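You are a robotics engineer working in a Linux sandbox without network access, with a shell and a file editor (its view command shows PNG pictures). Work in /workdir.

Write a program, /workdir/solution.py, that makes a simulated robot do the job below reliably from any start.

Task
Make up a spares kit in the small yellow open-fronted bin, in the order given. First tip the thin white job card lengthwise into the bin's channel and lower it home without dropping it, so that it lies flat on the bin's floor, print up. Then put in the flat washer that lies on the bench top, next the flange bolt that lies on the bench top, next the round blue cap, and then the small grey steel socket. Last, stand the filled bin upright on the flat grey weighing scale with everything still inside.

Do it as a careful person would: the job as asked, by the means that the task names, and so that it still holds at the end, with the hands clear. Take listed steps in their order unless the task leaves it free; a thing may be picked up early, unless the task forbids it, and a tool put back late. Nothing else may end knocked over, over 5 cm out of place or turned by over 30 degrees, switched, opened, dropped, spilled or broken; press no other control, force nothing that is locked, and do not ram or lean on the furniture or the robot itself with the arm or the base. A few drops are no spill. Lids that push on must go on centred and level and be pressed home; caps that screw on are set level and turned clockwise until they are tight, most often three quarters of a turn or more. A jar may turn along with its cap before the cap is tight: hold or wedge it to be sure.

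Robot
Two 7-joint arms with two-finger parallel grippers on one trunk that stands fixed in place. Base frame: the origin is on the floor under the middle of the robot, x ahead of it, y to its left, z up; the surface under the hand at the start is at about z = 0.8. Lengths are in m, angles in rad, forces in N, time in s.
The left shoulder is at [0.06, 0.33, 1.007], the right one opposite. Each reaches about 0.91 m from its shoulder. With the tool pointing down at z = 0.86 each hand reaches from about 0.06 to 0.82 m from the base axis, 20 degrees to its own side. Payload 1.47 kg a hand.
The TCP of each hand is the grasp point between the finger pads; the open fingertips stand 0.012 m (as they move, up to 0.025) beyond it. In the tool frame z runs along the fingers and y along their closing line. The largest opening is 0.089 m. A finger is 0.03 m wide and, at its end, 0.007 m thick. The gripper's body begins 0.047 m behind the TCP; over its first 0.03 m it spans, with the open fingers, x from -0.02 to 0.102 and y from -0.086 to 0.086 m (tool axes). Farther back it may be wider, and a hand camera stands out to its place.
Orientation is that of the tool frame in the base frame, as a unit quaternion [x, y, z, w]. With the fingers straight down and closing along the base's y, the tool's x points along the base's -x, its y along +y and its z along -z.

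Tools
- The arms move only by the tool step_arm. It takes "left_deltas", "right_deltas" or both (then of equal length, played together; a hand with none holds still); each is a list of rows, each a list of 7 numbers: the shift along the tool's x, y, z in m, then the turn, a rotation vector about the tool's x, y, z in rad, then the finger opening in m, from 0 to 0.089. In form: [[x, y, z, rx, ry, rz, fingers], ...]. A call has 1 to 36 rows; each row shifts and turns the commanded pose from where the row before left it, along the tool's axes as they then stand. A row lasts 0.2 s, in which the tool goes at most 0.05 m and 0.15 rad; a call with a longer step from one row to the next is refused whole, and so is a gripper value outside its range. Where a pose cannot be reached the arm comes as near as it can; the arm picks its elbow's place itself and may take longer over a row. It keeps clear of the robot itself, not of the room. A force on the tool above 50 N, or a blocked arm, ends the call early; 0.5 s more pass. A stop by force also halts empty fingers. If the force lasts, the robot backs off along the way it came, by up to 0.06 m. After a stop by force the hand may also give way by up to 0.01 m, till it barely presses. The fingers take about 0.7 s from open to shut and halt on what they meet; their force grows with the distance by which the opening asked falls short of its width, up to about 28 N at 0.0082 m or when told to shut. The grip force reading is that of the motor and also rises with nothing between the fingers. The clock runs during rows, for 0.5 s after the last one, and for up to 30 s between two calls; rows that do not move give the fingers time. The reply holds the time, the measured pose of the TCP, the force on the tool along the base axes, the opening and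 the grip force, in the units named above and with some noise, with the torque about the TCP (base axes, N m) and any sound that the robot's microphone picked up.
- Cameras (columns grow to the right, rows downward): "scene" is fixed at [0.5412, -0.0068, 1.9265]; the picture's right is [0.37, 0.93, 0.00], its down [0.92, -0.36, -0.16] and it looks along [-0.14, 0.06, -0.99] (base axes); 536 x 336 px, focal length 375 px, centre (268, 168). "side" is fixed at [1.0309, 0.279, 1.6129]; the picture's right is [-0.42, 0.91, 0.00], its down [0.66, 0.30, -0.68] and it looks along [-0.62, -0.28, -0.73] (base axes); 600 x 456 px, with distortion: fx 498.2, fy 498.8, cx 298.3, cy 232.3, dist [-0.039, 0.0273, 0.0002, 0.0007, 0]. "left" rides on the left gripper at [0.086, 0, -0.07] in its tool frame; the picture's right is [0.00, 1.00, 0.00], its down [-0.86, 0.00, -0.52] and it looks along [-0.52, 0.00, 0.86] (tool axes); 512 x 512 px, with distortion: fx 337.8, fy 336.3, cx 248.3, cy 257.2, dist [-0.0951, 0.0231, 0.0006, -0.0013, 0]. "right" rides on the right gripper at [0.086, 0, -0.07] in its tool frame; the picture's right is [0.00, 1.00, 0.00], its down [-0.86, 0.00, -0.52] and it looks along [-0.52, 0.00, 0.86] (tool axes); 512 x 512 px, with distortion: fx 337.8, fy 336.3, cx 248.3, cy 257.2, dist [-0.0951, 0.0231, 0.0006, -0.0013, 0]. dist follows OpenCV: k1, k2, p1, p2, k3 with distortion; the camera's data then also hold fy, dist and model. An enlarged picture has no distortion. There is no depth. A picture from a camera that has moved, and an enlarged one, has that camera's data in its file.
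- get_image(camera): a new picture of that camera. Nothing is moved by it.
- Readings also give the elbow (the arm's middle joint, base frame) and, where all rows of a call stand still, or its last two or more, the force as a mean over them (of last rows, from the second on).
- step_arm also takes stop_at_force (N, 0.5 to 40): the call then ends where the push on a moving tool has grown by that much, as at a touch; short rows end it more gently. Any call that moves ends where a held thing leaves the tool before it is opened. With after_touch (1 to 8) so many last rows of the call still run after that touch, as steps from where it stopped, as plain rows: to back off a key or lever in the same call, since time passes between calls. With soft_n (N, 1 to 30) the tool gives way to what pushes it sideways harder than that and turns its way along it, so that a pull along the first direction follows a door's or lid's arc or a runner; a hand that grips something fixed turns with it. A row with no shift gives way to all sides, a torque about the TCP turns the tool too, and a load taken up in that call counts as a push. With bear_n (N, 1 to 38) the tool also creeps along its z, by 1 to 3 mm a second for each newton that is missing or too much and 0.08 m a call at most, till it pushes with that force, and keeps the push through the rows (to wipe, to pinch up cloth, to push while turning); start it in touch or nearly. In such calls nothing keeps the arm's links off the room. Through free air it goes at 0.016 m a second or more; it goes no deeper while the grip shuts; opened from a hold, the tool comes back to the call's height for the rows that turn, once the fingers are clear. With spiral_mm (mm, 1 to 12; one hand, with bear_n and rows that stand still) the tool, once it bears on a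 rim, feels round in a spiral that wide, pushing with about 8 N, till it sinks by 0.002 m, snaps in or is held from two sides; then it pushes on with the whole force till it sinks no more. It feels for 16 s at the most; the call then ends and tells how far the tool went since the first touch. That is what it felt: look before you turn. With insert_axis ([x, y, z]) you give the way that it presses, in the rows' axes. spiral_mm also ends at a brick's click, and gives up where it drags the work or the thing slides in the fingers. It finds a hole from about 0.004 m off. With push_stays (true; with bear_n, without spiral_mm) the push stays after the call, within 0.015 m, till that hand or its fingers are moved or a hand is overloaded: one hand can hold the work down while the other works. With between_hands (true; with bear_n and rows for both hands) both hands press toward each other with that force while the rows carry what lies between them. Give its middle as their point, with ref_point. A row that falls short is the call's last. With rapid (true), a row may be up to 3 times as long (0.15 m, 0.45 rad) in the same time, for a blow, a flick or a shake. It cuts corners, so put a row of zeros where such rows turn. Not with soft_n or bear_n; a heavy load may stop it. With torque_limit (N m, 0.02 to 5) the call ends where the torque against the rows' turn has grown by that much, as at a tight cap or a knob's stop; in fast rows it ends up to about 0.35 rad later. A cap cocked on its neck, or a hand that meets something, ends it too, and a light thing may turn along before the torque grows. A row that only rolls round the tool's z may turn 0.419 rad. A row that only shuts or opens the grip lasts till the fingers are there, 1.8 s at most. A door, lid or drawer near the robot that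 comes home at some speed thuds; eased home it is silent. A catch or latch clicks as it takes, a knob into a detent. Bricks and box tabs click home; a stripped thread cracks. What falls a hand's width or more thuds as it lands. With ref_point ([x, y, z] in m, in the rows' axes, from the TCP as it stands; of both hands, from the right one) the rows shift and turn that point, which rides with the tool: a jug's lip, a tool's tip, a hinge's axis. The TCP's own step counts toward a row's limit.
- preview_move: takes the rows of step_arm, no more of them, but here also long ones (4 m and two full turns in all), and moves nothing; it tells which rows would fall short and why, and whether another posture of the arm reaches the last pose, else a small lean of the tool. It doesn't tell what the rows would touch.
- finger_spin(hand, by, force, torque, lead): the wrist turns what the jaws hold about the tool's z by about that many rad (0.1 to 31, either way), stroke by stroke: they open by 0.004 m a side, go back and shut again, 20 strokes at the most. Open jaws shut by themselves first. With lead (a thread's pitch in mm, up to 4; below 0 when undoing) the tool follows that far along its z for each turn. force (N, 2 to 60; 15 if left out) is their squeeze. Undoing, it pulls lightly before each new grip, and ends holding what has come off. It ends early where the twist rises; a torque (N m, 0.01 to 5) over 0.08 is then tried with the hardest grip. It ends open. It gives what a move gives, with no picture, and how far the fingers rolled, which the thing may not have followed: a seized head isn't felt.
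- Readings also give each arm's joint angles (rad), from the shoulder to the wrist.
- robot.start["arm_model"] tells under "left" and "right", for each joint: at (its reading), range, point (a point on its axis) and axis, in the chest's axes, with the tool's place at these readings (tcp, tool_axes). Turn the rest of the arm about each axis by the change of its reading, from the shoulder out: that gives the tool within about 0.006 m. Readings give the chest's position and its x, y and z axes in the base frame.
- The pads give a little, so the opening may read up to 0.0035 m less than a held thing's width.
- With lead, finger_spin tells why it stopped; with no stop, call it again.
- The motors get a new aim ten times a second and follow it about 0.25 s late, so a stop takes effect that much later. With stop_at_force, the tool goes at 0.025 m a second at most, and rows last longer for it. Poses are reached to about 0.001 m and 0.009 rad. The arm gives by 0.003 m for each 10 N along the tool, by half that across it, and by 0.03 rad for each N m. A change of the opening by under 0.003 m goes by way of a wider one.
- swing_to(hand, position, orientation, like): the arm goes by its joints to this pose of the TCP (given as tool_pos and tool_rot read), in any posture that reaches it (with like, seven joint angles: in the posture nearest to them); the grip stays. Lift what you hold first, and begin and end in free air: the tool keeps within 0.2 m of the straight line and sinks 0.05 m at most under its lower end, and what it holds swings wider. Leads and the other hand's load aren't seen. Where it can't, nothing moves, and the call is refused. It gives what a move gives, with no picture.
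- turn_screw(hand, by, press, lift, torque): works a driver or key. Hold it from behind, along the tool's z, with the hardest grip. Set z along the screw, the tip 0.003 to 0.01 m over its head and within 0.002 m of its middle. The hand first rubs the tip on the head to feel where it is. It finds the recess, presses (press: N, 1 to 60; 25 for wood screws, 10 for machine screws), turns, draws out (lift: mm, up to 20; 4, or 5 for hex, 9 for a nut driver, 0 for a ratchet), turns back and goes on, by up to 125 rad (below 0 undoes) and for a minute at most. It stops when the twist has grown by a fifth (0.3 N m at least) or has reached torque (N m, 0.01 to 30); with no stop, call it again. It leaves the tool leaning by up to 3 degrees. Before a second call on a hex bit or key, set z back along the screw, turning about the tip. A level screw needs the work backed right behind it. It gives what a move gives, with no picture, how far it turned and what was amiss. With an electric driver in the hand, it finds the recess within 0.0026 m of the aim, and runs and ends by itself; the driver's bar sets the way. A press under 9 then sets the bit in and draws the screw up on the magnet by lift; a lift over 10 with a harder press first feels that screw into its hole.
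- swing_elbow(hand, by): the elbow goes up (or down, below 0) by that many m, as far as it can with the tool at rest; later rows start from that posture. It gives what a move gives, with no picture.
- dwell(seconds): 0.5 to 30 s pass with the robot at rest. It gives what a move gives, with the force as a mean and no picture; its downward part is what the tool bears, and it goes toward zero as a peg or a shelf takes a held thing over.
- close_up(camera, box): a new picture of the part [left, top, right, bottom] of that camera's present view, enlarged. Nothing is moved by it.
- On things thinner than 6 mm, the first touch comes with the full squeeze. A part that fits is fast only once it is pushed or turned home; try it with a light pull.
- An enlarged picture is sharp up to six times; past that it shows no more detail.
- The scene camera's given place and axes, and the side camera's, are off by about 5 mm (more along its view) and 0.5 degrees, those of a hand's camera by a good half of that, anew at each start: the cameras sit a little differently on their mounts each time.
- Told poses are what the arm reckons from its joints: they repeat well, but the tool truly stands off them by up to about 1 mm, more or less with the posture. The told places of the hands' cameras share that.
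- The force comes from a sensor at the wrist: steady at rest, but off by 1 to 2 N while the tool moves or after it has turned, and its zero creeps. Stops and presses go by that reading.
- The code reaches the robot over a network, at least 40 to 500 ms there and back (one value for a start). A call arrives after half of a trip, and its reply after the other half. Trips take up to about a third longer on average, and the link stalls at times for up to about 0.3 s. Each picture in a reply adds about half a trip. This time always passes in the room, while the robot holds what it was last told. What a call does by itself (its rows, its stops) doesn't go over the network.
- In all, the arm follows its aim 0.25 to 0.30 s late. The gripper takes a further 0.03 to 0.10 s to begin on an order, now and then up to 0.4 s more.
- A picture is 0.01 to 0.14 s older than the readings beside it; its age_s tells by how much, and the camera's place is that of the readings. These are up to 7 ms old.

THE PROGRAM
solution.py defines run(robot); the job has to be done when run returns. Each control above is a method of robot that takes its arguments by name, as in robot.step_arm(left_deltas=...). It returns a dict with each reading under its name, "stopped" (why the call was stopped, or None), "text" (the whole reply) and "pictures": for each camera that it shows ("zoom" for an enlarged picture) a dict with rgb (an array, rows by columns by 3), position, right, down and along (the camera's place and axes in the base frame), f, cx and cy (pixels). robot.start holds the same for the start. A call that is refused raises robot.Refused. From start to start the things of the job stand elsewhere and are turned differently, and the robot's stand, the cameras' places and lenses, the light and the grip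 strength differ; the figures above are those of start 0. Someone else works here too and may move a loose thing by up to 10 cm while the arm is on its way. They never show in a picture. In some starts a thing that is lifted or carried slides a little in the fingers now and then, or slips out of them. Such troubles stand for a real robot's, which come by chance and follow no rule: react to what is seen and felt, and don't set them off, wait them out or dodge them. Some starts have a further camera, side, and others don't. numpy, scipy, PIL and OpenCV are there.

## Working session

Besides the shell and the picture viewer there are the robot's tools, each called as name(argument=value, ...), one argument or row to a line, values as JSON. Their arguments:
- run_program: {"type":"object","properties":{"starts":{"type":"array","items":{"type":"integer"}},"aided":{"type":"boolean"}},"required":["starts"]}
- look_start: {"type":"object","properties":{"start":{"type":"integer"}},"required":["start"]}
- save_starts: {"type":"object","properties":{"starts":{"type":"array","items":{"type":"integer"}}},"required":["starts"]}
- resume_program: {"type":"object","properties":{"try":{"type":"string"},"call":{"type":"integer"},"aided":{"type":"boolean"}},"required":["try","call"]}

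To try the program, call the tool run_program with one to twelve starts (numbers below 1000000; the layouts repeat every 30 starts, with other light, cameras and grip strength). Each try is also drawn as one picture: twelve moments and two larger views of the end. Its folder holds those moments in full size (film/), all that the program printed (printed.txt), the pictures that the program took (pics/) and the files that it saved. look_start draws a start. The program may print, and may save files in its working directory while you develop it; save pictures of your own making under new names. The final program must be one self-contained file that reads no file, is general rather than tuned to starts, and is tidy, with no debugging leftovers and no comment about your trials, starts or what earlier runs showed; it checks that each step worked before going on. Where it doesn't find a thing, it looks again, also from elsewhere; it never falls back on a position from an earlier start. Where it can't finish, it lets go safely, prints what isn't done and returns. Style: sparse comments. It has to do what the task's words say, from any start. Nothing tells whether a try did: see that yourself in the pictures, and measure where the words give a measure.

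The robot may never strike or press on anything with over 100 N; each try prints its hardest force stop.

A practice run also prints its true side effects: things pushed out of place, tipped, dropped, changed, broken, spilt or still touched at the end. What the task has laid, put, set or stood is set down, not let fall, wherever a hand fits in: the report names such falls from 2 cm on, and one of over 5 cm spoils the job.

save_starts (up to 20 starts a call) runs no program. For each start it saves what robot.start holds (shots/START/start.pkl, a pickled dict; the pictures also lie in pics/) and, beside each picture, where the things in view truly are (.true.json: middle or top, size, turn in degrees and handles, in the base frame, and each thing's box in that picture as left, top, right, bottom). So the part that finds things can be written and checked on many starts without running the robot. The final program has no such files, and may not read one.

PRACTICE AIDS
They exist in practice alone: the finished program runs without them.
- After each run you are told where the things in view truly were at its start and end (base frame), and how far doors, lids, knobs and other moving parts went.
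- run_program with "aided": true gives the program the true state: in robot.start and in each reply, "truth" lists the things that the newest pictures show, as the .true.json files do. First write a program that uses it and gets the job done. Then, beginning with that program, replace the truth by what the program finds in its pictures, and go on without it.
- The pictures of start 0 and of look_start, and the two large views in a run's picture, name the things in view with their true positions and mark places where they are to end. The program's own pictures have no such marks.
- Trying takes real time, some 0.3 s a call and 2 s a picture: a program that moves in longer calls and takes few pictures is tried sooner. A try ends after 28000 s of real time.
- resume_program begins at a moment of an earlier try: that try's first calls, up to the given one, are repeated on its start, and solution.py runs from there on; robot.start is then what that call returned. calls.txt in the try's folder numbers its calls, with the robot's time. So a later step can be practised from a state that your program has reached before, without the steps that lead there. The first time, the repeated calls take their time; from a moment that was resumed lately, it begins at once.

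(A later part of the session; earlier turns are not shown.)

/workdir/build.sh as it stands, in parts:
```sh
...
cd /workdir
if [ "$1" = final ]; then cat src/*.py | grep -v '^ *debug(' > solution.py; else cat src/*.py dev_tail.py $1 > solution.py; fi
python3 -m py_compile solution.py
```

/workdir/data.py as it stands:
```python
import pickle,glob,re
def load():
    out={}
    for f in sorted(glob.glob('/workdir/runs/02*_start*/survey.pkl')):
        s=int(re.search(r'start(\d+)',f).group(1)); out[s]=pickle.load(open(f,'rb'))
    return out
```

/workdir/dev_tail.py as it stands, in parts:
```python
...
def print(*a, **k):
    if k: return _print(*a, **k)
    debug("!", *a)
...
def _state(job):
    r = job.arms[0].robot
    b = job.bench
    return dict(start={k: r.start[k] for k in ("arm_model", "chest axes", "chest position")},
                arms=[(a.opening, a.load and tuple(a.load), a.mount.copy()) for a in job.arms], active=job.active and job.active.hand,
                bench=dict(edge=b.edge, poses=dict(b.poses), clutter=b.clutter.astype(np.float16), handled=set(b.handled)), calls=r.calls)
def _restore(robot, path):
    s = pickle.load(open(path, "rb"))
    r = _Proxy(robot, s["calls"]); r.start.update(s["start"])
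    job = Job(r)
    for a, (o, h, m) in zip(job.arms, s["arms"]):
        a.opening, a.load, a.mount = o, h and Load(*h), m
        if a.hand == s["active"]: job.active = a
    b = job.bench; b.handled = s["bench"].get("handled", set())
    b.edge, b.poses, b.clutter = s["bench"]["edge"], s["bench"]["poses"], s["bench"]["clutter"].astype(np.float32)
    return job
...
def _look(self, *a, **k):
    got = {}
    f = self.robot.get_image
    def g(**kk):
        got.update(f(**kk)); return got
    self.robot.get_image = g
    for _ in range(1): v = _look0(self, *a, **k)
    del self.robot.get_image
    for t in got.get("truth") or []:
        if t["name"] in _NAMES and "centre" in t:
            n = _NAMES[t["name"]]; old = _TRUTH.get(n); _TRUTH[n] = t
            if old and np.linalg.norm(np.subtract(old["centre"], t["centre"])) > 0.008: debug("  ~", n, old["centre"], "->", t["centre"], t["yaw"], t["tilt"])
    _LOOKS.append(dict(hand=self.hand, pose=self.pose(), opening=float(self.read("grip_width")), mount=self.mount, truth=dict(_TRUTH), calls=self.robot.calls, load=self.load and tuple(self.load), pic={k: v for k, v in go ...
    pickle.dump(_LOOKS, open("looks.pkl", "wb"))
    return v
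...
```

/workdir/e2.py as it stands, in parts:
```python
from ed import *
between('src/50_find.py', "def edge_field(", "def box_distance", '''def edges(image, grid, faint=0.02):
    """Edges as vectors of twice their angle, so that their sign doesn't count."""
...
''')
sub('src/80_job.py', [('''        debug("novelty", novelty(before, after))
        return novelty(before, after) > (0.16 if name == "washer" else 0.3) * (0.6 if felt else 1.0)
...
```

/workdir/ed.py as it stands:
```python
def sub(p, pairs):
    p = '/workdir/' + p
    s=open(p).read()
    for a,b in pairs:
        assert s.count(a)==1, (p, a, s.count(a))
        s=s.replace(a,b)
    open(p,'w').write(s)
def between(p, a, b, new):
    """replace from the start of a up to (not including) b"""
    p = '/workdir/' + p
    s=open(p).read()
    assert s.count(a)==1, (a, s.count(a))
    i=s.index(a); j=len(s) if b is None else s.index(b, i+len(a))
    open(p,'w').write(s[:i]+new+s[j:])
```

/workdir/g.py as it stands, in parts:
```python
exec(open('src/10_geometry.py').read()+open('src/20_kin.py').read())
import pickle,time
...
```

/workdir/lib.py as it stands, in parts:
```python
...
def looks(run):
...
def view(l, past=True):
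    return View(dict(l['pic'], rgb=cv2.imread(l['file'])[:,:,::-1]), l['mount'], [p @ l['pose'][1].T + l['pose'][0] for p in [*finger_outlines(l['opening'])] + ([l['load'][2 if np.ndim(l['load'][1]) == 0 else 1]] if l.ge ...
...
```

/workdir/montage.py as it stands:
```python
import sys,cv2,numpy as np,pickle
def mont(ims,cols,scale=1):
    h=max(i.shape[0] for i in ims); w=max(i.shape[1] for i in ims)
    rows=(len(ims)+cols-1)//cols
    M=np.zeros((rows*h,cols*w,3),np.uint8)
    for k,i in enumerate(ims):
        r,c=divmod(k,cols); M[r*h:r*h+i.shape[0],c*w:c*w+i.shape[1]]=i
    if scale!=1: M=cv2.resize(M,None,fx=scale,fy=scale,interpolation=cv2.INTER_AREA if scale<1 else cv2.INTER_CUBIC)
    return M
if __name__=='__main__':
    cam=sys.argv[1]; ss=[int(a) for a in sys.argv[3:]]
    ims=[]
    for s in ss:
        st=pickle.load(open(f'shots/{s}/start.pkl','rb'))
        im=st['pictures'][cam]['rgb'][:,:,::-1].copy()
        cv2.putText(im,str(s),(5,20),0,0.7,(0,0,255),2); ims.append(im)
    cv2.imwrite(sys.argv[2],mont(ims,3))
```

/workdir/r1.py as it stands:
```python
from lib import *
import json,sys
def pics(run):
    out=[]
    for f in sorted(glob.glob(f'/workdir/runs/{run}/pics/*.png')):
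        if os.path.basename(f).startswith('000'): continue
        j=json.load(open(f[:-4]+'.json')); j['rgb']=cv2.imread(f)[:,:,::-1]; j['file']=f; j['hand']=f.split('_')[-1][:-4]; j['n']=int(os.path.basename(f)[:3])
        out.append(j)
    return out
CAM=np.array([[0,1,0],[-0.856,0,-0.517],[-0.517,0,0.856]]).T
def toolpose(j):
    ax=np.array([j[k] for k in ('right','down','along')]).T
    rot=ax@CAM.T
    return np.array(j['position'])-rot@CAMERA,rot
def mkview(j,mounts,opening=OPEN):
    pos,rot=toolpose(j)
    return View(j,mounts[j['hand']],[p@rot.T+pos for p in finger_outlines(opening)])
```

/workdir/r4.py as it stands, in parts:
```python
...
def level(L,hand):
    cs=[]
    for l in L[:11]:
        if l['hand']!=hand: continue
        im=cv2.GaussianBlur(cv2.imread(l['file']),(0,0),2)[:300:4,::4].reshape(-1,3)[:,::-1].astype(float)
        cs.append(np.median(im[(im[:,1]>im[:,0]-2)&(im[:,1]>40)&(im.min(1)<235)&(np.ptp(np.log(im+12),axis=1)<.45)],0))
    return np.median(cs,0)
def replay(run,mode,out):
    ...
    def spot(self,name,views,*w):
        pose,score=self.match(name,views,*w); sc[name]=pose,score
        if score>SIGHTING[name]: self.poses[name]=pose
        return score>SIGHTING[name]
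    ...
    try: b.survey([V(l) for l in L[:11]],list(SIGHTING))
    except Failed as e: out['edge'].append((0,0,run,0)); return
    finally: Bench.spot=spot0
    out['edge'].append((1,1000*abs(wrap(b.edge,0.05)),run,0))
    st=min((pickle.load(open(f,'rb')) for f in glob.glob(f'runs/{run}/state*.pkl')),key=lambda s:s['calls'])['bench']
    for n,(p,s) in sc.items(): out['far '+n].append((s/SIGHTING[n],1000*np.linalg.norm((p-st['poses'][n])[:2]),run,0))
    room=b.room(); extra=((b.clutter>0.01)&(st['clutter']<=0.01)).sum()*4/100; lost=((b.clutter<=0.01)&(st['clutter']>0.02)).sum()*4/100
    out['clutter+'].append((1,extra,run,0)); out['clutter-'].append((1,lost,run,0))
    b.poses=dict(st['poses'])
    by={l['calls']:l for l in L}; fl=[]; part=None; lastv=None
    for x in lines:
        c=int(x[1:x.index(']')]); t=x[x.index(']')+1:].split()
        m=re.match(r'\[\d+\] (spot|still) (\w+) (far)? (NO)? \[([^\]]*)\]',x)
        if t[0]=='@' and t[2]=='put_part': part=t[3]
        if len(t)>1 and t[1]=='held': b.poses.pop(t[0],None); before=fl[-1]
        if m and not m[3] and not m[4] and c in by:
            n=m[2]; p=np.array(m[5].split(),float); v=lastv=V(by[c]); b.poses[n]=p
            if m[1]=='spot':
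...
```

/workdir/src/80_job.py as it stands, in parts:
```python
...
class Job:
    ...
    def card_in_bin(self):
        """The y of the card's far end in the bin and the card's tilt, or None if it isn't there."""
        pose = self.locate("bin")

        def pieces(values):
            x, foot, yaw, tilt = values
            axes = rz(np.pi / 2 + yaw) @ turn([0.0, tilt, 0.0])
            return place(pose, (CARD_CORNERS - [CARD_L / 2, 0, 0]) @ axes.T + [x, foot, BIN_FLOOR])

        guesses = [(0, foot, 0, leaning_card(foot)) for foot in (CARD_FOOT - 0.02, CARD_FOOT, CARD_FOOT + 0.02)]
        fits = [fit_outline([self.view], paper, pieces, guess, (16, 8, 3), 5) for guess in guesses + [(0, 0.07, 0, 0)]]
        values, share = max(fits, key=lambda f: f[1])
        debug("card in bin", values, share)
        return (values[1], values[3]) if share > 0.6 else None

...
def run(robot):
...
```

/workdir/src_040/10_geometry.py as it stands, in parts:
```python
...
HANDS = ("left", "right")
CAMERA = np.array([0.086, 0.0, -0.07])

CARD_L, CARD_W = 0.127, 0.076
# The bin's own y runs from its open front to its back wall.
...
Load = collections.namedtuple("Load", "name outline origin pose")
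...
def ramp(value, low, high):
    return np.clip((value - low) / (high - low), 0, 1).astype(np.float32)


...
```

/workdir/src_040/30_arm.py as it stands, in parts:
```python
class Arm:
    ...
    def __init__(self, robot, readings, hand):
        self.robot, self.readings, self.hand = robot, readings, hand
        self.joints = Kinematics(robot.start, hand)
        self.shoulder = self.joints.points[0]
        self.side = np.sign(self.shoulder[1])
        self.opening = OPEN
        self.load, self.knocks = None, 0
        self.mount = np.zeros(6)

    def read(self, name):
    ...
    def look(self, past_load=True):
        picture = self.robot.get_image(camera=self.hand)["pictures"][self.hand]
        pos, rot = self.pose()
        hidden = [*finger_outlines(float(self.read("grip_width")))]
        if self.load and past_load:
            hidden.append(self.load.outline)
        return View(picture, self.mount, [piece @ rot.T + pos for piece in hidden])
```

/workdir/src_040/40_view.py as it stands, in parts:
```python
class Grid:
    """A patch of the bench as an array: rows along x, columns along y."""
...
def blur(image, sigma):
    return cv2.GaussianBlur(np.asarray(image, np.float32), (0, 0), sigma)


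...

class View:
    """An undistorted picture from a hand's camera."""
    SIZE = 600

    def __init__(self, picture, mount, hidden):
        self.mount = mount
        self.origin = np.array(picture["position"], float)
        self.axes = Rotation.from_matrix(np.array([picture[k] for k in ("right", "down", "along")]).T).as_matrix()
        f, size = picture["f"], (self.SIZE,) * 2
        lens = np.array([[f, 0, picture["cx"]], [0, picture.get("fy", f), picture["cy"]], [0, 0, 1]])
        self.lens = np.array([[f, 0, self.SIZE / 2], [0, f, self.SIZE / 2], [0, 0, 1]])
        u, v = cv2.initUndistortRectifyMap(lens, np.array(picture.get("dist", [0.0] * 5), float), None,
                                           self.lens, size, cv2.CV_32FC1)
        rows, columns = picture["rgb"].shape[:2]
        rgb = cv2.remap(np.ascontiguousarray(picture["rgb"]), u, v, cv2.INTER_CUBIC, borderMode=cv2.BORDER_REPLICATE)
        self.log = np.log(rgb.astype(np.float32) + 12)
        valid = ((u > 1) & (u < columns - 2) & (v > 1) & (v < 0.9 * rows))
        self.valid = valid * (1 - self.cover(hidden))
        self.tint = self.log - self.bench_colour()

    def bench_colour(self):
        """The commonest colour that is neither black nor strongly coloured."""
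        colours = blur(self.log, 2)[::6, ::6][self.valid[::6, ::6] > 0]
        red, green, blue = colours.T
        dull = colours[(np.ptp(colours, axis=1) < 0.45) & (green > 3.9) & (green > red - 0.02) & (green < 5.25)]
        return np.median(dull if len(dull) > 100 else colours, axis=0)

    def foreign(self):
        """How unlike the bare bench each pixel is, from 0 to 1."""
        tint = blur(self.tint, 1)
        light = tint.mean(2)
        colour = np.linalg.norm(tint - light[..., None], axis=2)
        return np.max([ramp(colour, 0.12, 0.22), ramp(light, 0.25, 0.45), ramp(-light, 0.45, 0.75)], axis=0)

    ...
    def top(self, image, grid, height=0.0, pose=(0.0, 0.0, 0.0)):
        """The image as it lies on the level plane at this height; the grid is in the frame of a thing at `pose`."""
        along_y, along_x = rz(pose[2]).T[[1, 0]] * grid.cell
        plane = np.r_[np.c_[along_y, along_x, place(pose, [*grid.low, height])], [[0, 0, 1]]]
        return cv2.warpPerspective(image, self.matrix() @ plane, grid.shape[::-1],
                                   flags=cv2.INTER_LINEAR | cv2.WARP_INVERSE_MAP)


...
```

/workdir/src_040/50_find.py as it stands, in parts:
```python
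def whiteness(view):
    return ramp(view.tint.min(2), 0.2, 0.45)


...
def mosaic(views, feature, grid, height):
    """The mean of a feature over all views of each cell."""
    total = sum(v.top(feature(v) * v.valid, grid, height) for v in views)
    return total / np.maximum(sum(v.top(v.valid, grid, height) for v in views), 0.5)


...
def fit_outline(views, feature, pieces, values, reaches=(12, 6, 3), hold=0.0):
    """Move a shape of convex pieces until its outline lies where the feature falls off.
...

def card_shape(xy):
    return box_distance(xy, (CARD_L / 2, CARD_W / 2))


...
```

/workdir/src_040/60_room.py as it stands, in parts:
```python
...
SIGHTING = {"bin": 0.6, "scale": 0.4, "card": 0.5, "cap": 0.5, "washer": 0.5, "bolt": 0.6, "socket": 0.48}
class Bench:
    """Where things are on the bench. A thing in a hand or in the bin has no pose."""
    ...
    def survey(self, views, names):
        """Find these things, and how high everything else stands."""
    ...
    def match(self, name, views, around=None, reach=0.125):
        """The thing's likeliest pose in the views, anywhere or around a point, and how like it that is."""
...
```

```bash
cd /workdir; python3 - <<'E'
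from ed import *
sub('src/30_arm.py',[("        self.mount = np.zeros(6)\n","        self.camera = Camera()\n"),
 ("View(picture, self.mount, [","View(picture, self.camera, [")])
sub('src/40_view.py',[('''class View:
    """An undistorted picture from a hand's camera."""
    SIZE = 600

    def __init__(self, picture, mount, hidden):
        self.mount = mount
''','''class Camera:
    """What is learnt of a hand's camera: how far it sits off its told place, and how the bench looks to it."""

    def __init__(self):
        self.mount, self.bench = np.zeros(6), None


class View:
    """An undistorted picture from a hand's camera."""
    SIZE = 600

    def __init__(self, picture, camera, hidden):
        self.mount = camera.mount
'''),
('''        self.tint = self.log - self.bench_colour()
''','''        bench = self.bench_colour(camera)
        # In a bright picture white is clipped, and so lighter than it looks.
        self.tint = self.log - bench + np.maximum(bench + 0.55 - WHITE, 0) * ramp(self.log, WHITE - 0.07, WHITE)
''')])
between('src/40_view.py','    def bench_colour(self):','    def foreign(self):','''    def bench_colour(self, camera):
        """The middle of the colours that are like the bench's in the camera's first picture."""
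        smooth = blur(self.log, 2)
        if camera.bench is None:
            grid = Grid((0.42, -0.3), (0.68, 0.7), 0.005)
            colours = self.top(smooth, grid)[self.top(self.valid, grid) > 0.99]
            camera.bench = np.median(colours[np.ptp(colours, axis=1) < 0.45], axis=0)
        off = smooth[::6, ::6][self.valid[::6, ::6] > 0] - camera.bench
        alike = off[(np.ptp(off, axis=1) < 0.16) & (np.abs(off[:, 1] + 0.1) < 0.4)]
        return camera.bench + (np.median(alike, axis=0) if len(alike) > 100 else 0)

''')
sub('src/10_geometry.py',[("CAMERA = np.array([0.086, 0.0, -0.07])\n","CAMERA = np.array([0.086, 0.0, -0.07])\nWHITE = float(np.log(252 + 12))\n")])
sub('dev_tail.py',[("a.mount.copy()","(a.camera.mount.copy(), a.camera.bench)"),("a.opening, a.load, a.mount = o, h and Load(*h), m","a.opening, a.load, (a.camera.mount, a.camera.bench) = o, h and Load(*h), m"),("mount=self.mount,","mount=self.camera.mount, bench=self.camera.bench,")])
E
cat ed.py; sed -n 28,72p src/40_view.py; export OMP_NUM_THREADS=1 OPENBLAS_NUM_THREADS=1; (STEP=2 python3 r4.py same > o_same2.txt 2>&1 &  STEP=2 python3 r4.py bright > o_bright.txt 2>&1; wait); cat o_same2.txt o_bright.txt
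```

```text
def sub(p, pairs):
    p = '/workdir/' + p
    s=open(p).read()
    for a,b in pairs:
        assert s.count(a)==1, (p, a, s.count(a))
        s=s.replace(a,b)
    open(p,'w').write(s)
def between(p, a, b, new):
    """replace from the start of a up to (not including) b"""
    p = '/workdir/' + p
    s=open(p).read()
    assert s.count(a)==1, (a, s.count(a))
    i=s.index(a); j=len(s) if b is None else s.index(b, i+len(a))
    open(p,'w').write(s[:i]+new+s[j:])
def disc(radius):
    return cv2.getStructuringElement(cv2.MORPH_ELLIPSE, (2 * radius + 1,) * 2)


class Camera:
    """What is learnt of a hand's camera: how far it sits off its told place, and how the bench looks to it."""

    def __init__(self):
        self.mount, self.bench = np.zeros(6), None


class View:
    """An undistorted picture from a hand's camera."""
    SIZE = 600

    def __init__(self, picture, camera, hidden):
        self.mount = camera.mount
        self.origin = np.array(picture["position"], float)
        self.axes = Rotation.from_matrix(np.array([picture[k] for k in ("right", "down", "along")]).T).as_matrix()
        f, size = picture["f"], (self.SIZE,) * 2
        lens = np.array([[f, 0, picture["cx"]], [0, picture.get("fy", f), picture["cy"]], [0, 0, 1]])
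        self.lens = np.array([[f, 0, self.SIZE / 2], [0, f, self.SIZE / 2], [0, 0, 1]])
        u, v = cv2.initUndistortRectifyMap(lens, np.array(picture.get("dist", [0.0] * 5), float), None,
                                           self.lens, size, cv2.CV_32FC1)
        rows, columns = picture["rgb"].shape[:2]
        rgb = cv2.remap(np.ascontiguousarray(picture["rgb"]), u, v, cv2.INTER_CUBIC, borderMode=cv2.BORDER_REPLICATE)
        self.log = np.log(rgb.astype(np.float32) + 12)
        valid = ((u > 1) & (u < columns - 2) & (v > 1) & (v < 0.9 * rows))
        self.valid = valid * (1 - self.cover(hidden))
        bench = self.bench_colour(camera)
        # In a bright picture white is clipped, and so lighter than it looks.
        self.tint = self.log - bench + np.maximum(bench + 0.55 - WHITE, 0) * ramp(self.log, WHITE - 0.07, WHITE)

    def bench_colour(self, camera):
        """The middle of the colours that are like the bench's in the camera's first picture."""
        smooth = blur(self.log, 2)
        if camera.bench is None:
            grid = Grid((0.42, -0.3), (0.68, 0.7), 0.005)
            colours = self.top(smooth, grid)[self.top(self.valid, grid) > 0.99]
            camera.bench = np.median(colours[np.ptp(colours, axis=1) < 0.45], axis=0)
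        off = smooth[::6, ::6][self.valid[::6, ::6] > 0] - camera.bench
        alike = off[(np.ptp(off, axis=1) < 0.16) & (np.abs(off[:, 1] + 0.1) < 0.4)]
        return camera.bench + (np.median(alike, axis=0) if len(alike) > 100 else 0)

    def foreign(self):
== same
card in bin   n= 12 bad= 0 min=1.43 (125:157) med=1.64  err max=0.1 (123:133)
card tilt     n= 12 bad= 0 min=1.00 (121:158) med=1.00  err max=2.4 (123:144)
clutter+      n=  6 bad= 0 min=1.00 (121:0) med=1.00  err max=8.7 (131:0)
clutter-      n=  6 bad= 0 min=1.00 (121:0) med=1.00  err max=3.2 (129:0)
edge          n=  6 bad= 0 min=1.00 (121:0) med=1.00  err max=2.0 (121:0)
far bin       n=  6 bad= 0 min=1.43 (123:0) med=1.47  err max=0.0 (123:0)
far bolt      n=  6 bad= 0 min=1.49 (121:0) med=1.69  err max=0.4 (123:0)
far cap       n=  6 bad= 0 min=1.72 (125:0) med=1.78  err max=0.0 (127:0)
far card      n=  6 bad= 0 min=1.82 (127:0) med=1.84  err max=0.0 (127:0)
far scale     n=  6 bad= 0 min=2.06 (123:0) med=2.15  err max=0.1 (123:0)
far socket    n=  6 bad= 0 min=1.48 (131:0) med=1.52  err max=0.1 (121:0)
far washer    n=  6 bad= 0 min=1.73 (131:0) med=1.82  err max=0.0 (127:0)
grasp         n= 18 bad= 0 min=1.00 (121:147) med=1.00  err max=2.1 (131:117)
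novel bolt    n=  6 bad= 0 min=2.02 (125:239) med=2.63  err max=0.0 (121:237)
novel cap     n=  6 bad= 0 min=1.61 (123:248) med=1.91  err max=0.0 (121:267)
novel socket  n=  6 bad= 0 min=1.54 (121:294) med=1.93  err max=0.0 (121:294)
novel washer  n=  6 bad= 0 min=1.30 (127:161) med=1.72  err max=0.0 (121:206)
print         n=  6 bad= 0 min=4.20 (125:157) med=7.24  err max=0.0 (121:170)
spot bin      n= 91 bad= 0 min=1.08 (127:132) med=1.37  err max=0.7 (131:105)
spot bolt     n=  7 bad= 0 min=1.46 (127:185) med=1.55  err max=1.0 (131:177)
spot cap      n=  6 bad= 0 min=1.94 (127:215) med=1.96  err max=0.6 (127:215)
spot card     n= 32 bad= 0 min=1.78 (121:116) med=1.83  err max=0.7 (131:75)
spot scale    n=  6 bad= 0 min=1.75 (121:296) med=1.89  err max=0.6 (123:280)
spot socket   n=  6 bad= 0 min=1.41 (123:252) med=1.61  err max=0.4 (127:242)
spot washer   n=  6 bad= 0 min=1.06 (131:142) med=1.63  err max=0.5 (129:133)
still bin     n= 45 bad= 0 min=1.49 (123:137) med=1.97  err max=0.6 (121:302)
still bolt    n=  6 bad= 0 min=2.10 (129:188) med=2.32  err max=1.8 (127:192)
still cap     n=  6 bad= 0 min=2.68 (129:220) med=2.69  err max=0.6 (125:252)
still card    n= 32 bad= 0 min=2.86 (121:41) med=2.86  err max=0.7 (127:53)
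still scale   n=  6 bad= 0 min=2.57 (129:285) med=3.05  err max=0.0 (121:307)
still socket  n=  6 bad= 0 min=1.63 (127:249) med=2.39  err max=0.7 (127:249)
still washer  n=  6 bad= 0 min=2.15 (127:136) med=2.38  err max=0.6 (121:183)
== bright
card in bin   n= 12 bad= 0 min=1.16 (127:125) med=1.60  err max=8.8 (123:144)
card tilt     n= 12 bad= 0 min=1.00 (121:158) med=1.00  err max=243.5 (123:144)
clutter+      n=  6 bad= 0 min=1.00 (121:0) med=1.00  err max=179.3 (125:0)
clutter-      n=  6 bad= 0 min=1.00 (121:0) med=1.00  err max=4.9 (125:0)
edge          n=  6 bad= 0 min=1.00 (121:0) med=1.00  err max=3.0 (121:0)
far bin       n=  6 bad= 0 min=1.40 (127:0) med=1.42  err max=0.4 (129:0)
far bolt      n=  6 bad= 0 min=1.48 (121:0) med=1.74  err max=0.4 (123:0)
far cap       n=  6 bad= 0 min=1.59 (125:0) med=1.75  err max=0.3 (129:0)
far card      n=  6 bad= 0 min=1.82 (127:0) med=1.86  err max=0.6 (125:0)
far scale     n=  6 bad= 0 min=2.19 (123:0) med=2.22  err max=0.3 (121:0)
far socket    n=  6 bad= 0 min=1.48 (131:0) med=1.54  err max=0.2 (127:0)
far washer    n=  6 bad= 0 min=1.64 (131:0) med=1.78  err max=0.1 (123:0)
grasp         n= 18 bad= 0 min=1.00 (121:147) med=1.00  err max=2.4 (131:117)
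novel bolt    n=  6 bad= 0 min=1.01 (121:237) med=1.73  err max=0.0 (121:237)
novel cap     n=  6 bad= 0 min=1.25 (123:248) med=1.97  err max=0.0 (121:267)
novel socket  n=  6 bad= 0 min=1.49 (123:277) med=1.96  err max=0.0 (121:294)
novel washer  n=  6 bad= 2 min=0.63 (129:177) med=1.05  err max=0.0 (121:206)
print         n=  6 bad= 0 min=4.05 (131:139) med=6.13  err max=0.0 (121:170)
spot bin      n= 91 bad= 0 min=1.19 (129:136) med=1.37  err max=1.2 (125:322)
spot bolt     n=  7 bad= 0 min=1.55 (127:185) med=1.62  err max=1.6 (125:210)
spot cap      n=  6 bad= 0 min=1.95 (127:215) med=1.97  err max=0.6 (121:241)
spot card     n= 32 bad= 0 min=1.78 (125:75) med=1.84  err max=1.3 (131:62)
spot scale    n=  6 bad= 0 min=1.81 (121:296) med=1.97  err max=0.9 (123:280)
spot socket   n=  6 bad= 0 min=1.35 (123:252) med=1.55  err max=0.6 (121:270)
spot washer   n=  6 bad= 0 min=1.07 (131:142) med=1.60  err max=0.7 (123:148)
still bin     n= 45 bad= 0 min=1.52 (123:137) med=1.96  err max=1.2 (123:210)
still bolt    n=  6 bad= 0 min=2.20 (125:218) med=2.34  err max=1.8 (127:192)
still cap     n=  6 bad= 0 min=2.50 (125:252) med=2.68  err max=0.7 (123:230)
still card    n= 32 bad= 0 min=1.86 (125:123) med=2.86  err max=0.9 (127:53)
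still scale   n=  6 bad= 0 min=2.76 (129:285) med=3.12  err max=0.0 (121:307)
still socket  n=  6 bad= 0 min=1.66 (127:249) med=2.34  err max=0.8 (127:249)
still washer  n=  6 bad= 0 min=2.20 (127:136) med=2.34  err max=0.8 (123:156)
```

```bash
cd /workdir; cat > r5.py <<'E'
from r1 import *
import sys
np.set_printoptions(precision=3,suppress=True,linewidth=200)
import lib
Bench.spot.__globals__['debug']=lambda *a: print(*a)
P=pics('041_start143'); cams={h:Camera() for h in HANDS}
V=[mkview(j,cams) for j in P[:11]]
b=Bench(); b.survey(V,list(SIGHTING)); print(b.edge,[np.exp(c.bench)-12 for c in cams.values()])
for j in P:
    if j['n'] in (128,132,135): b.spot('card',[mkview(j,cams,0.043)],np.array([0.361,0.499,0.7]),0.025)
g=b.grid
top=np.stack([mosaic(V,lambda v,k=k: np.exp(v.tint[...,k]),g,0.0) for k in (2,1,0)],2)
im=np.uint8(np.clip(top*120,0,255)); im2=cv2.applyColorMap(np.uint8(np.clip(b.clutter*2000,0,255)),cv2.COLORMAP_JET)
cv2.imwrite('v/c143.png',np.vstack([im,im2]))
E
python3 r5.py; cat > r6.py <<'E'
from r4 import *
L=looks('040_start123'); l=[x for x in L if x['calls']==144][0]
c=level(L,l['hand']); im=cv2.imread(l['file']); print(c)
cv2.imwrite('v/b123.png',np.hstack([im,np.uint8(np.clip(im*(200/c[1]),0,255)),cv2.cvtColor(np.uint8(np.clip(im*(200/c[1]),0,255))[...,0],cv2.COLOR_GRAY2BGR)]))
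E
python3 r6.py; grep "card in bin" runs/040_start123/log.txt
```

```text
spot bin () [0.505 0.023 5.994] 0.9410071942446043
spot scale () [ 0.349 -0.24   2.269] 0.86347467
spot card () [0.357 0.356 1.428] 0.940016974956236
spot cap () [0.34  0.062 0.   ] 0.8322213
spot washer () [0.401 0.002 0.   ] 0.8112956
spot bolt () [0.365 0.139 1.614] 0.9386298
spot socket () [0.449 0.301 0.   ] 0.7936582
0.252 [array([181.148, 195.638, 188.771], dtype=float32), array([111.676, 121.362, 115.121], dtype=float32)]
spot card (array([0.361, 0.499, 0.7  ]), 0.025) [0.36  0.499 0.738] 0.9483175765004559
spot card (array([0.361, 0.499, 0.7  ]), 0.025) [0.36  0.499 0.737] 0.9373215634992558
spot card (array([0.361, 0.499, 0.7  ]), 0.025) [0.361 0.499 0.737] 0.9234168325705894
[130.5 143.5 146. ]
   # [133] card in bin [-0.0002  0.0176  0.006   0.3361] 1.0
   # [144] card in bin [0.0022 0.076  0.0004 0.0063] 0.978
```

View /workdir/v/c143.png

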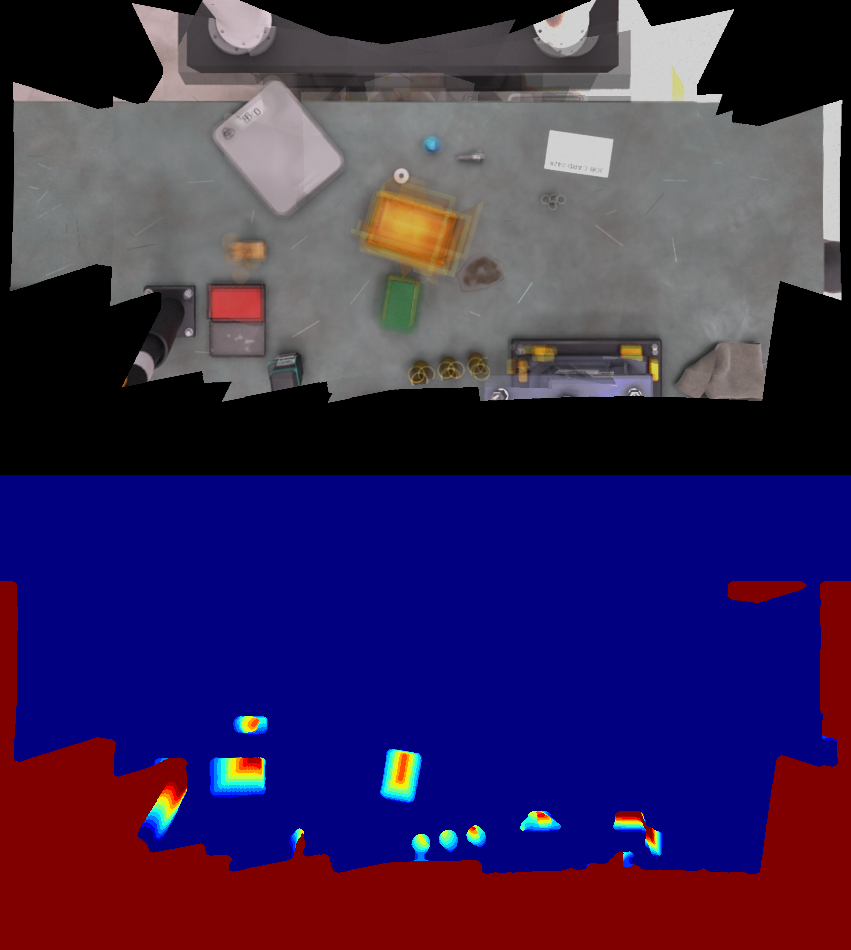

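View /workdir/v/b123.png

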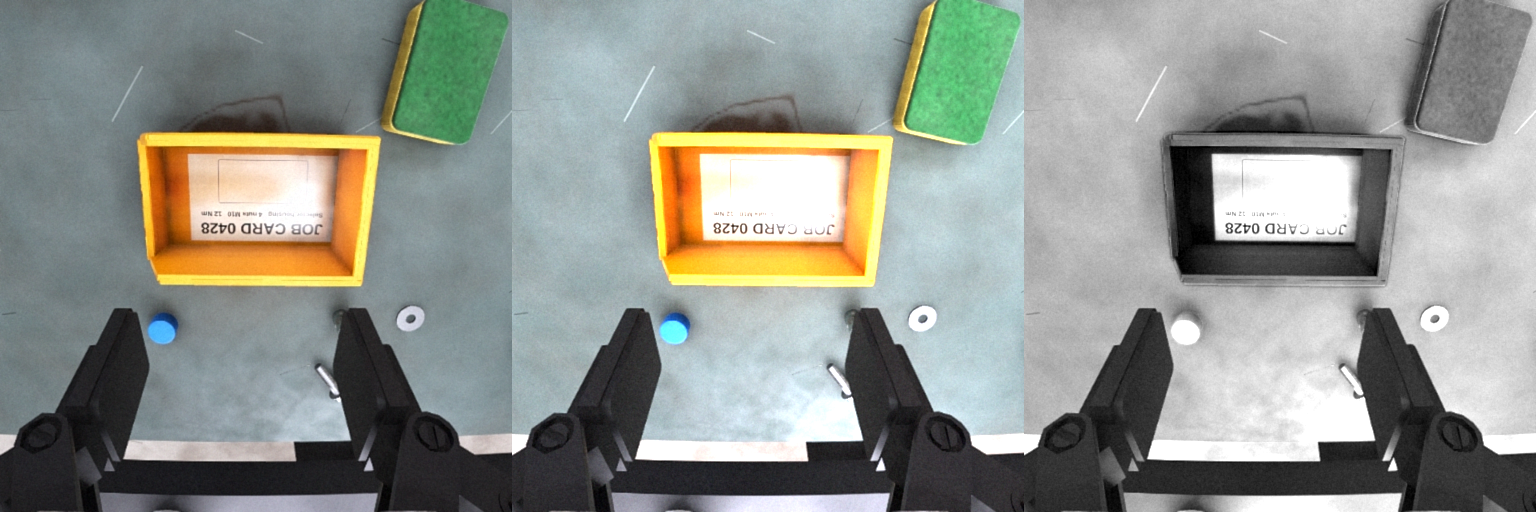

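```bash
cd /workdir; python3 - <<'E'
from ed import *
sub('src/40_view.py',[('''        # In a bright picture white is clipped, and so lighter than it looks.
        self.tint = self.log - bench + np.maximum(bench + 0.55 - WHITE, 0) * ramp(self.log, WHITE - 0.07, WHITE)
''','''        self.tint = self.log - bench
        # In a bright picture white is clipped, and so lighter than it looks by about this much.
        self.excess = max(bench.max() + 0.55 - WHITE, 0) * ramp(self.log.min(2), WHITE - 0.07, WHITE)
'''),("ramp(light, 0.25, 0.45), ramp(-light, 0.45, 0.75)], axis=0)","lighter, ramp(-light, 0.45, 0.75)], axis=0)"),
("        return np.max([ramp(colour","        lighter = ramp(light + blur(self.excess, 1), 0.25, 0.45)\n        return np.max([ramp(colour")])
sub('src/50_find.py',[("ramp(view.tint.min(2), 0.2, 0.45)","ramp(view.tint.min(2) + view.excess, 0.2, 0.45)")])
E
cat > r7.py <<'E'
import sys,re
T={}
for f in sys.argv[1:]:
    for l in open(f):
        if l.startswith('=='): m=l.split()[1]; continue
        x=re.match(r'(.{13}) n= *(\d+) bad= *(\d+) min=(\S+) \((\S+)\) med=(\S+)  err max=(\S+) \((\S+)\)',l)
        if not x: print(l,end=''); continue
        T.setdefault(x[1],{})[m]=f"{'!'+x[3] if int(x[3]) else '':>3s} {x[4]} {x[7]:>5s}"+(f"({x[5] if int(x[3]) else x[8]})" if int(x[3]) or (float(x[7])>4 and 'clutter' not in x[1] and 'tilt' not in x[1]) or ('tilt' in x[1] and float(x[7])>30) else '')
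ms=list(next(iter(T.values())))
print(' '*13,*[f'{m:>20s}' for m in ms])
for k,v in T.items(): print(k,*[f"{v.get(m,''):>20s}" for m in ms])
E
export OMP_NUM_THREADS=1 OPENBLAS_NUM_THREADS=1; (STEP=2 python3 r4.py bright dark warm rough > o_a.txt 2>&1 &  STEP=2 python3 r4.py brighter brightcool brightwarm cool > o_b.txt 2>&1; wait); python3 r7.py o_a.txt; python3 r7.py o_b.txt
```

```text
                            bright                 dark                 warm                rough
card in bin             1.45   1.2           1.41   0.1           1.43   0.2           1.43   0.3
card tilt               1.00  18.2           1.00   1.9           1.00   5.3           1.00   5.8
clutter+                1.00 267.7           1.00   8.0           1.00   7.4           1.00  52.0
clutter-                1.00   9.4           1.00  24.4           1.00   3.2           1.00  19.3
edge                    1.00   3.0           1.00   2.0           1.00   2.0           1.00   2.0
far bin        !1 0.99   0.8(127:0)           1.44   0.1           1.39   0.1           1.41   0.1
far bolt                1.42   1.6           1.47   0.4           1.49   0.4           1.36   0.5
far cap                 1.10   1.3           1.71   0.1           1.74   0.0           1.71   0.1
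far card                1.23   1.4           1.82   0.1           1.82   0.1           1.84   0.1
far scale               1.93   0.2           2.04   0.1           2.06   0.1           2.06   0.2
far socket              1.44   0.1           1.47   0.1           1.48   0.1           1.37   0.3
far washer              1.42   0.2           1.70   0.0           1.74   0.0           1.73   0.1
grasp                   1.00   2.5           1.00   1.9           1.00   2.0           1.00   2.0
novel bolt              1.01   0.0           1.94   0.0           2.02   0.0           2.03   0.0
novel cap               1.25   0.0           1.57   0.0           1.65   0.0           1.46   0.0
novel socket            1.50   0.0           1.51   0.0           1.54   0.0           1.47   0.0
novel washer   !2 0.62   0.0(129:177)           1.32   0.0           1.17   0.0           1.22   0.0
print                   4.08   0.0           3.96   0.0           4.06   0.0           2.71   0.0
spot bin          1.02  10.6(131:91)           1.06   0.9           1.15   0.7           1.23   0.9
spot bolt               1.43   0.9           1.39   0.9           1.46   1.0           1.29   1.0
spot cap                1.73   0.6           1.94   0.5           1.94   0.6           1.95   0.7
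spot card      !7 0.00   1.7(123:39)           1.66   0.8           1.78   0.7           1.78   0.8
spot scale              1.69   0.8           1.74   0.7           1.74   0.7           1.77   0.8
spot socket             1.37   0.6           1.33   0.4           1.40   0.4           1.43   1.6
spot washer             1.05   0.8           1.03   0.6           1.06   0.5           1.08   1.4
still bin               1.25   0.9           1.45   0.9           1.59   0.7           1.43   2.5
still bolt              2.09   1.9           2.03   1.7           2.09   1.8           1.94   2.3
still cap               1.63   2.5           2.68   0.6           2.68   0.5           2.68   0.5
still card     !1 0.89   2.7(125:123)           2.86   0.7           2.86   0.7           2.86   1.0
still scale             2.54   0.0           2.50   0.0           2.60   0.0           2.61   0.0
still socket            1.66   0.8           1.56   0.7           1.64   0.8           1.56   1.1
still washer            1.79   0.8           2.12   0.8           2.14   0.7           2.31   0.8
                          brighter           brightcool           brightwarm                 cool
card in bin             1.45   1.4           1.43   1.0           1.43   1.2           1.43   0.1
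card tilt               1.00  21.7           1.00  20.5           1.00  10.7           1.00   3.1
clutter+                1.00 271.2           1.00 124.4           1.00  78.1           1.00   8.2
clutter-                1.00  26.5           1.00   2.7           1.00  24.1           1.00   3.2
edge                    1.00   3.0           1.00   3.0           1.00   3.0           1.00   2.0
far bin        !1 0.95   1.2(127:0)           1.23   0.5           1.00   1.2           1.43   0.2
far bolt                1.38   1.7           1.44   1.5           1.45   1.5           1.49   0.4
far cap        !1 0.99   1.5(125:0)           1.03   1.4           1.39   0.4           1.68   0.1
far card       !2 0.00   2.0(125:0)  !1 0.00   1.9(125:0)           1.80   0.4           1.82   0.1
far scale               1.83   0.3           1.97   0.2           1.99   0.2           2.06   0.1
far socket              1.39   0.2           1.47   0.1           1.47   0.1           1.48   0.1
far washer              1.30   0.3           1.50   0.2           1.52   0.2           1.73   0.1
grasp                   1.00   2.6           1.00   2.5           1.00   2.2           1.00   2.0
novel bolt     !2 0.81   0.0(121:237)           1.48   0.0  !2 0.80   0.0(121:237)           2.01   0.0
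novel cap               1.22   0.0           1.26   0.0           1.38   0.0           1.58   0.0
novel socket            1.25   0.0           1.49   0.0           1.26   0.0           1.49   0.0
novel washer   !3 0.52   0.0(129:177)  !2 0.63   0.0(129:177)  !2 0.85   0.0(129:177)           1.29   0.0
print                   3.62   0.0           3.45   0.0           4.44   0.0           4.29   0.0
spot bin       !1 0.99  12.1(121:119)     1.19   9.4(121:119)  !1 0.99  12.2(121:119)           1.06   0.8
spot bolt               1.40   0.9           1.44   1.0           1.45   1.0           1.46   1.0
spot cap                1.59   0.6           1.54   0.6           1.94   0.6           1.93   0.6
spot card     !15 0.00   1.9(121:103) !13 0.00   2.6(121:103)           1.77   1.0           1.78   0.8
spot scale              1.65   0.8           1.70   0.7           1.71   0.7           1.74   0.7
spot socket             1.37   0.6           1.37   0.5           1.39   0.6           1.40   0.4
spot washer             1.05   1.0           1.05   0.6           1.05   0.5           1.06   0.5
still bin               1.17   1.2           1.52   0.8           1.26   1.1           1.35   0.7
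still bolt              2.06   2.1           2.09   1.9           2.09   1.9           2.09   1.8
still cap               1.38   2.9           1.49   3.0           2.45   0.7           2.68   0.6
still card     !4 0.00   3.0(123:56)  !4 0.74   2.9(121:80)           2.44   0.8           2.86   0.7
still scale             2.49   0.0           2.56   0.0           2.53   0.0           2.59   0.0
still socket            1.68   0.8           1.66   0.8           1.66   0.7           1.62   0.7
still washer            1.67   1.0           1.91   0.7           1.94   0.7           2.14   0.7
```

```bash
cd /workdir; python3 - <<'E'
from ed import *
sub('src/40_view.py',[('''        bench = self.bench_colour(camera)
        self.tint = self.log - bench
        # In a bright picture white is clipped, and so lighter than it looks by about this much.
        self.excess = max(bench.max() + 0.55 - WHITE, 0) * ramp(self.log.min(2), WHITE - 0.07, WHITE)
''','''        self.bench = self.bench_colour(camera)
        # In a bright picture what is clipped is lighter than it looks.
        self.tint = self.log - self.bench + np.maximum(self.bench + 0.55 - WHITE, 0) * clipped(self.log)
'''),("lighter, ramp(-light, 0.45, 0.75)], axis=0)","ramp(light, 0.25, 0.45), ramp(-light, 0.45, 0.75)], axis=0)"),
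("        lighter = ramp(light + blur(self.excess, 1), 0.25, 0.45)\n",""),
("class Camera:","def clipped(log):\n    return ramp(log, WHITE - 0.07, WHITE)\n\n\nclass Camera:")])
sub('src/50_find.py',[("ramp(view.tint.min(2) + view.excess, 0.2, 0.45)","ramp(view.tint.min(2), 0.2, 0.45)"),
("def card_shape(xy):","def shaded_paper(view):\n    return np.exp(view.log[..., 2] - view.bench[2])\n\n\ndef card_shape(xy):")])
sub('src/80_job.py',[("""        fits = [fit_outline([self.view], paper, pieces, guess, (16, 8, 3), 5) for guess in guesses + [(0, 0.07, 0, 0)]]
""","""        guesses.append((0, 0.07, 0, 0))
        fits = [fit_outline([self.view], shaded_paper, pieces, guess, (16, 8, 3), 5) for guess in guesses]
""")])
sub('r4.py',[("    b.poses=dict(st['poses'])\n","    if os.environ.get('SHOW'): cv2.imwrite(f'v/cl_{mode}_{run[-3:]}.png',cv2.applyColorMap(np.uint8(np.clip(b.clutter*2000,0,255)),cv2.COLORMAP_JET)[50:400])\n    if os.environ.get('SHOW')=='only': return\n    b.poses=dict(st['poses'])\n")])
E
export OMP_NUM_THREADS=1 OPENBLAS_NUM_THREADS=1; (SHOW=1 STEP=2 python3 r4.py bright brightwarm > o_a.txt 2>&1 &  SHOW=1 STEP=2 python3 r4.py brighter brightcool > o_b.txt 2>&1; wait); python3 r7.py o_a.txt o_b.txt; python3 - <<'E'
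import cv2,glob,numpy as np
from montage import mont
cv2.imwrite('v/cl.png',mont([cv2.imread(f) for f in sorted(glob.glob('v/cl_brighter_*.png'))],2,0.7))
E
```

```text
                            bright           brightwarm             brighter           brightcool
card in bin             1.45   1.0           1.43   0.7           1.45   1.1           1.43   1.0
card tilt               1.00  19.0           1.00  10.4           1.00  21.2           1.00  20.2
clutter+                1.00 179.3           1.00 105.4           1.00 511.5           1.00 278.2
clutter-                1.00   4.9           1.00   2.6           1.00   8.4           1.00  10.2
edge                    1.00   3.0           1.00   3.0           1.00   3.0           1.00   3.0
far bin                 1.40   0.4           1.34   0.4           1.32   0.4           1.36   0.3
far bolt                1.48   0.4           1.48   0.4           1.49   0.5           1.47   1.4
far cap                 1.59   0.3           1.61   0.2           1.59   0.3           1.56   0.3
far card                1.82   0.6           1.81   0.1           1.82   1.1           1.81   0.7
far scale               2.19   0.3           2.18   0.2           2.15   0.4           2.17   0.3
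far socket              1.48   0.2           1.49   0.1           1.49   0.3           1.49   0.3
far washer              1.64   0.1           1.71   0.1           1.62   0.3           1.66   0.2
grasp                   1.00   2.4           1.00   2.2           1.00   2.4           1.00   2.4
novel bolt              1.01   0.0  !2 0.80   0.0(121:237)  !2 0.81   0.0(121:237)           1.47   0.0
novel cap               1.25   0.0           1.36   0.0           1.20   0.0           1.26   0.0
novel socket            1.49   0.0           1.28   0.0           1.32   0.0           1.48   0.0
novel washer   !2 0.63   0.0(129:177)  !2 0.89   0.0(129:177)  !3 0.48   0.0(129:177)  !2 0.68   0.0(129:177)
print                   4.05   0.0           4.44   0.0           3.66   0.0           3.51   0.0
spot bin                1.19   1.2           1.17   1.0           1.16   1.0           1.20   1.0
spot bolt               1.55   1.6           1.53   1.0           1.57   1.0           1.55   0.9
spot cap                1.95   0.6           1.95   0.6           1.95   0.7           1.95   0.6
spot card               1.78   1.3           1.77   0.8  !1 0.85   1.5(123:77)           1.01   1.5
spot scale              1.81   0.9           1.82   0.8           1.85   0.8           1.83   0.8
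spot socket             1.35   0.6           1.38   0.5           1.35   0.8           1.37   0.5
spot washer             1.07   0.7           1.06   0.7           1.08   0.6           1.06   0.7
still bin               1.52   1.2           1.54   1.0           1.59   1.0           1.56   1.0
still bolt              2.20   1.8           2.18   2.0           2.20   1.9           2.19   1.9
still cap               2.50   0.7           2.51   0.6           2.50   0.9           2.50   0.6
still card              1.86   0.9           2.70   0.8           1.37   1.2           1.55   1.0
still scale             2.76   0.0           2.74   0.0           2.75   0.0           2.71   0.0
still socket            1.66   0.8           1.64   0.6           1.67   0.8           1.65   0.8
still washer            2.20   0.8           2.22   0.7           2.27   0.6           2.19   0.6
```

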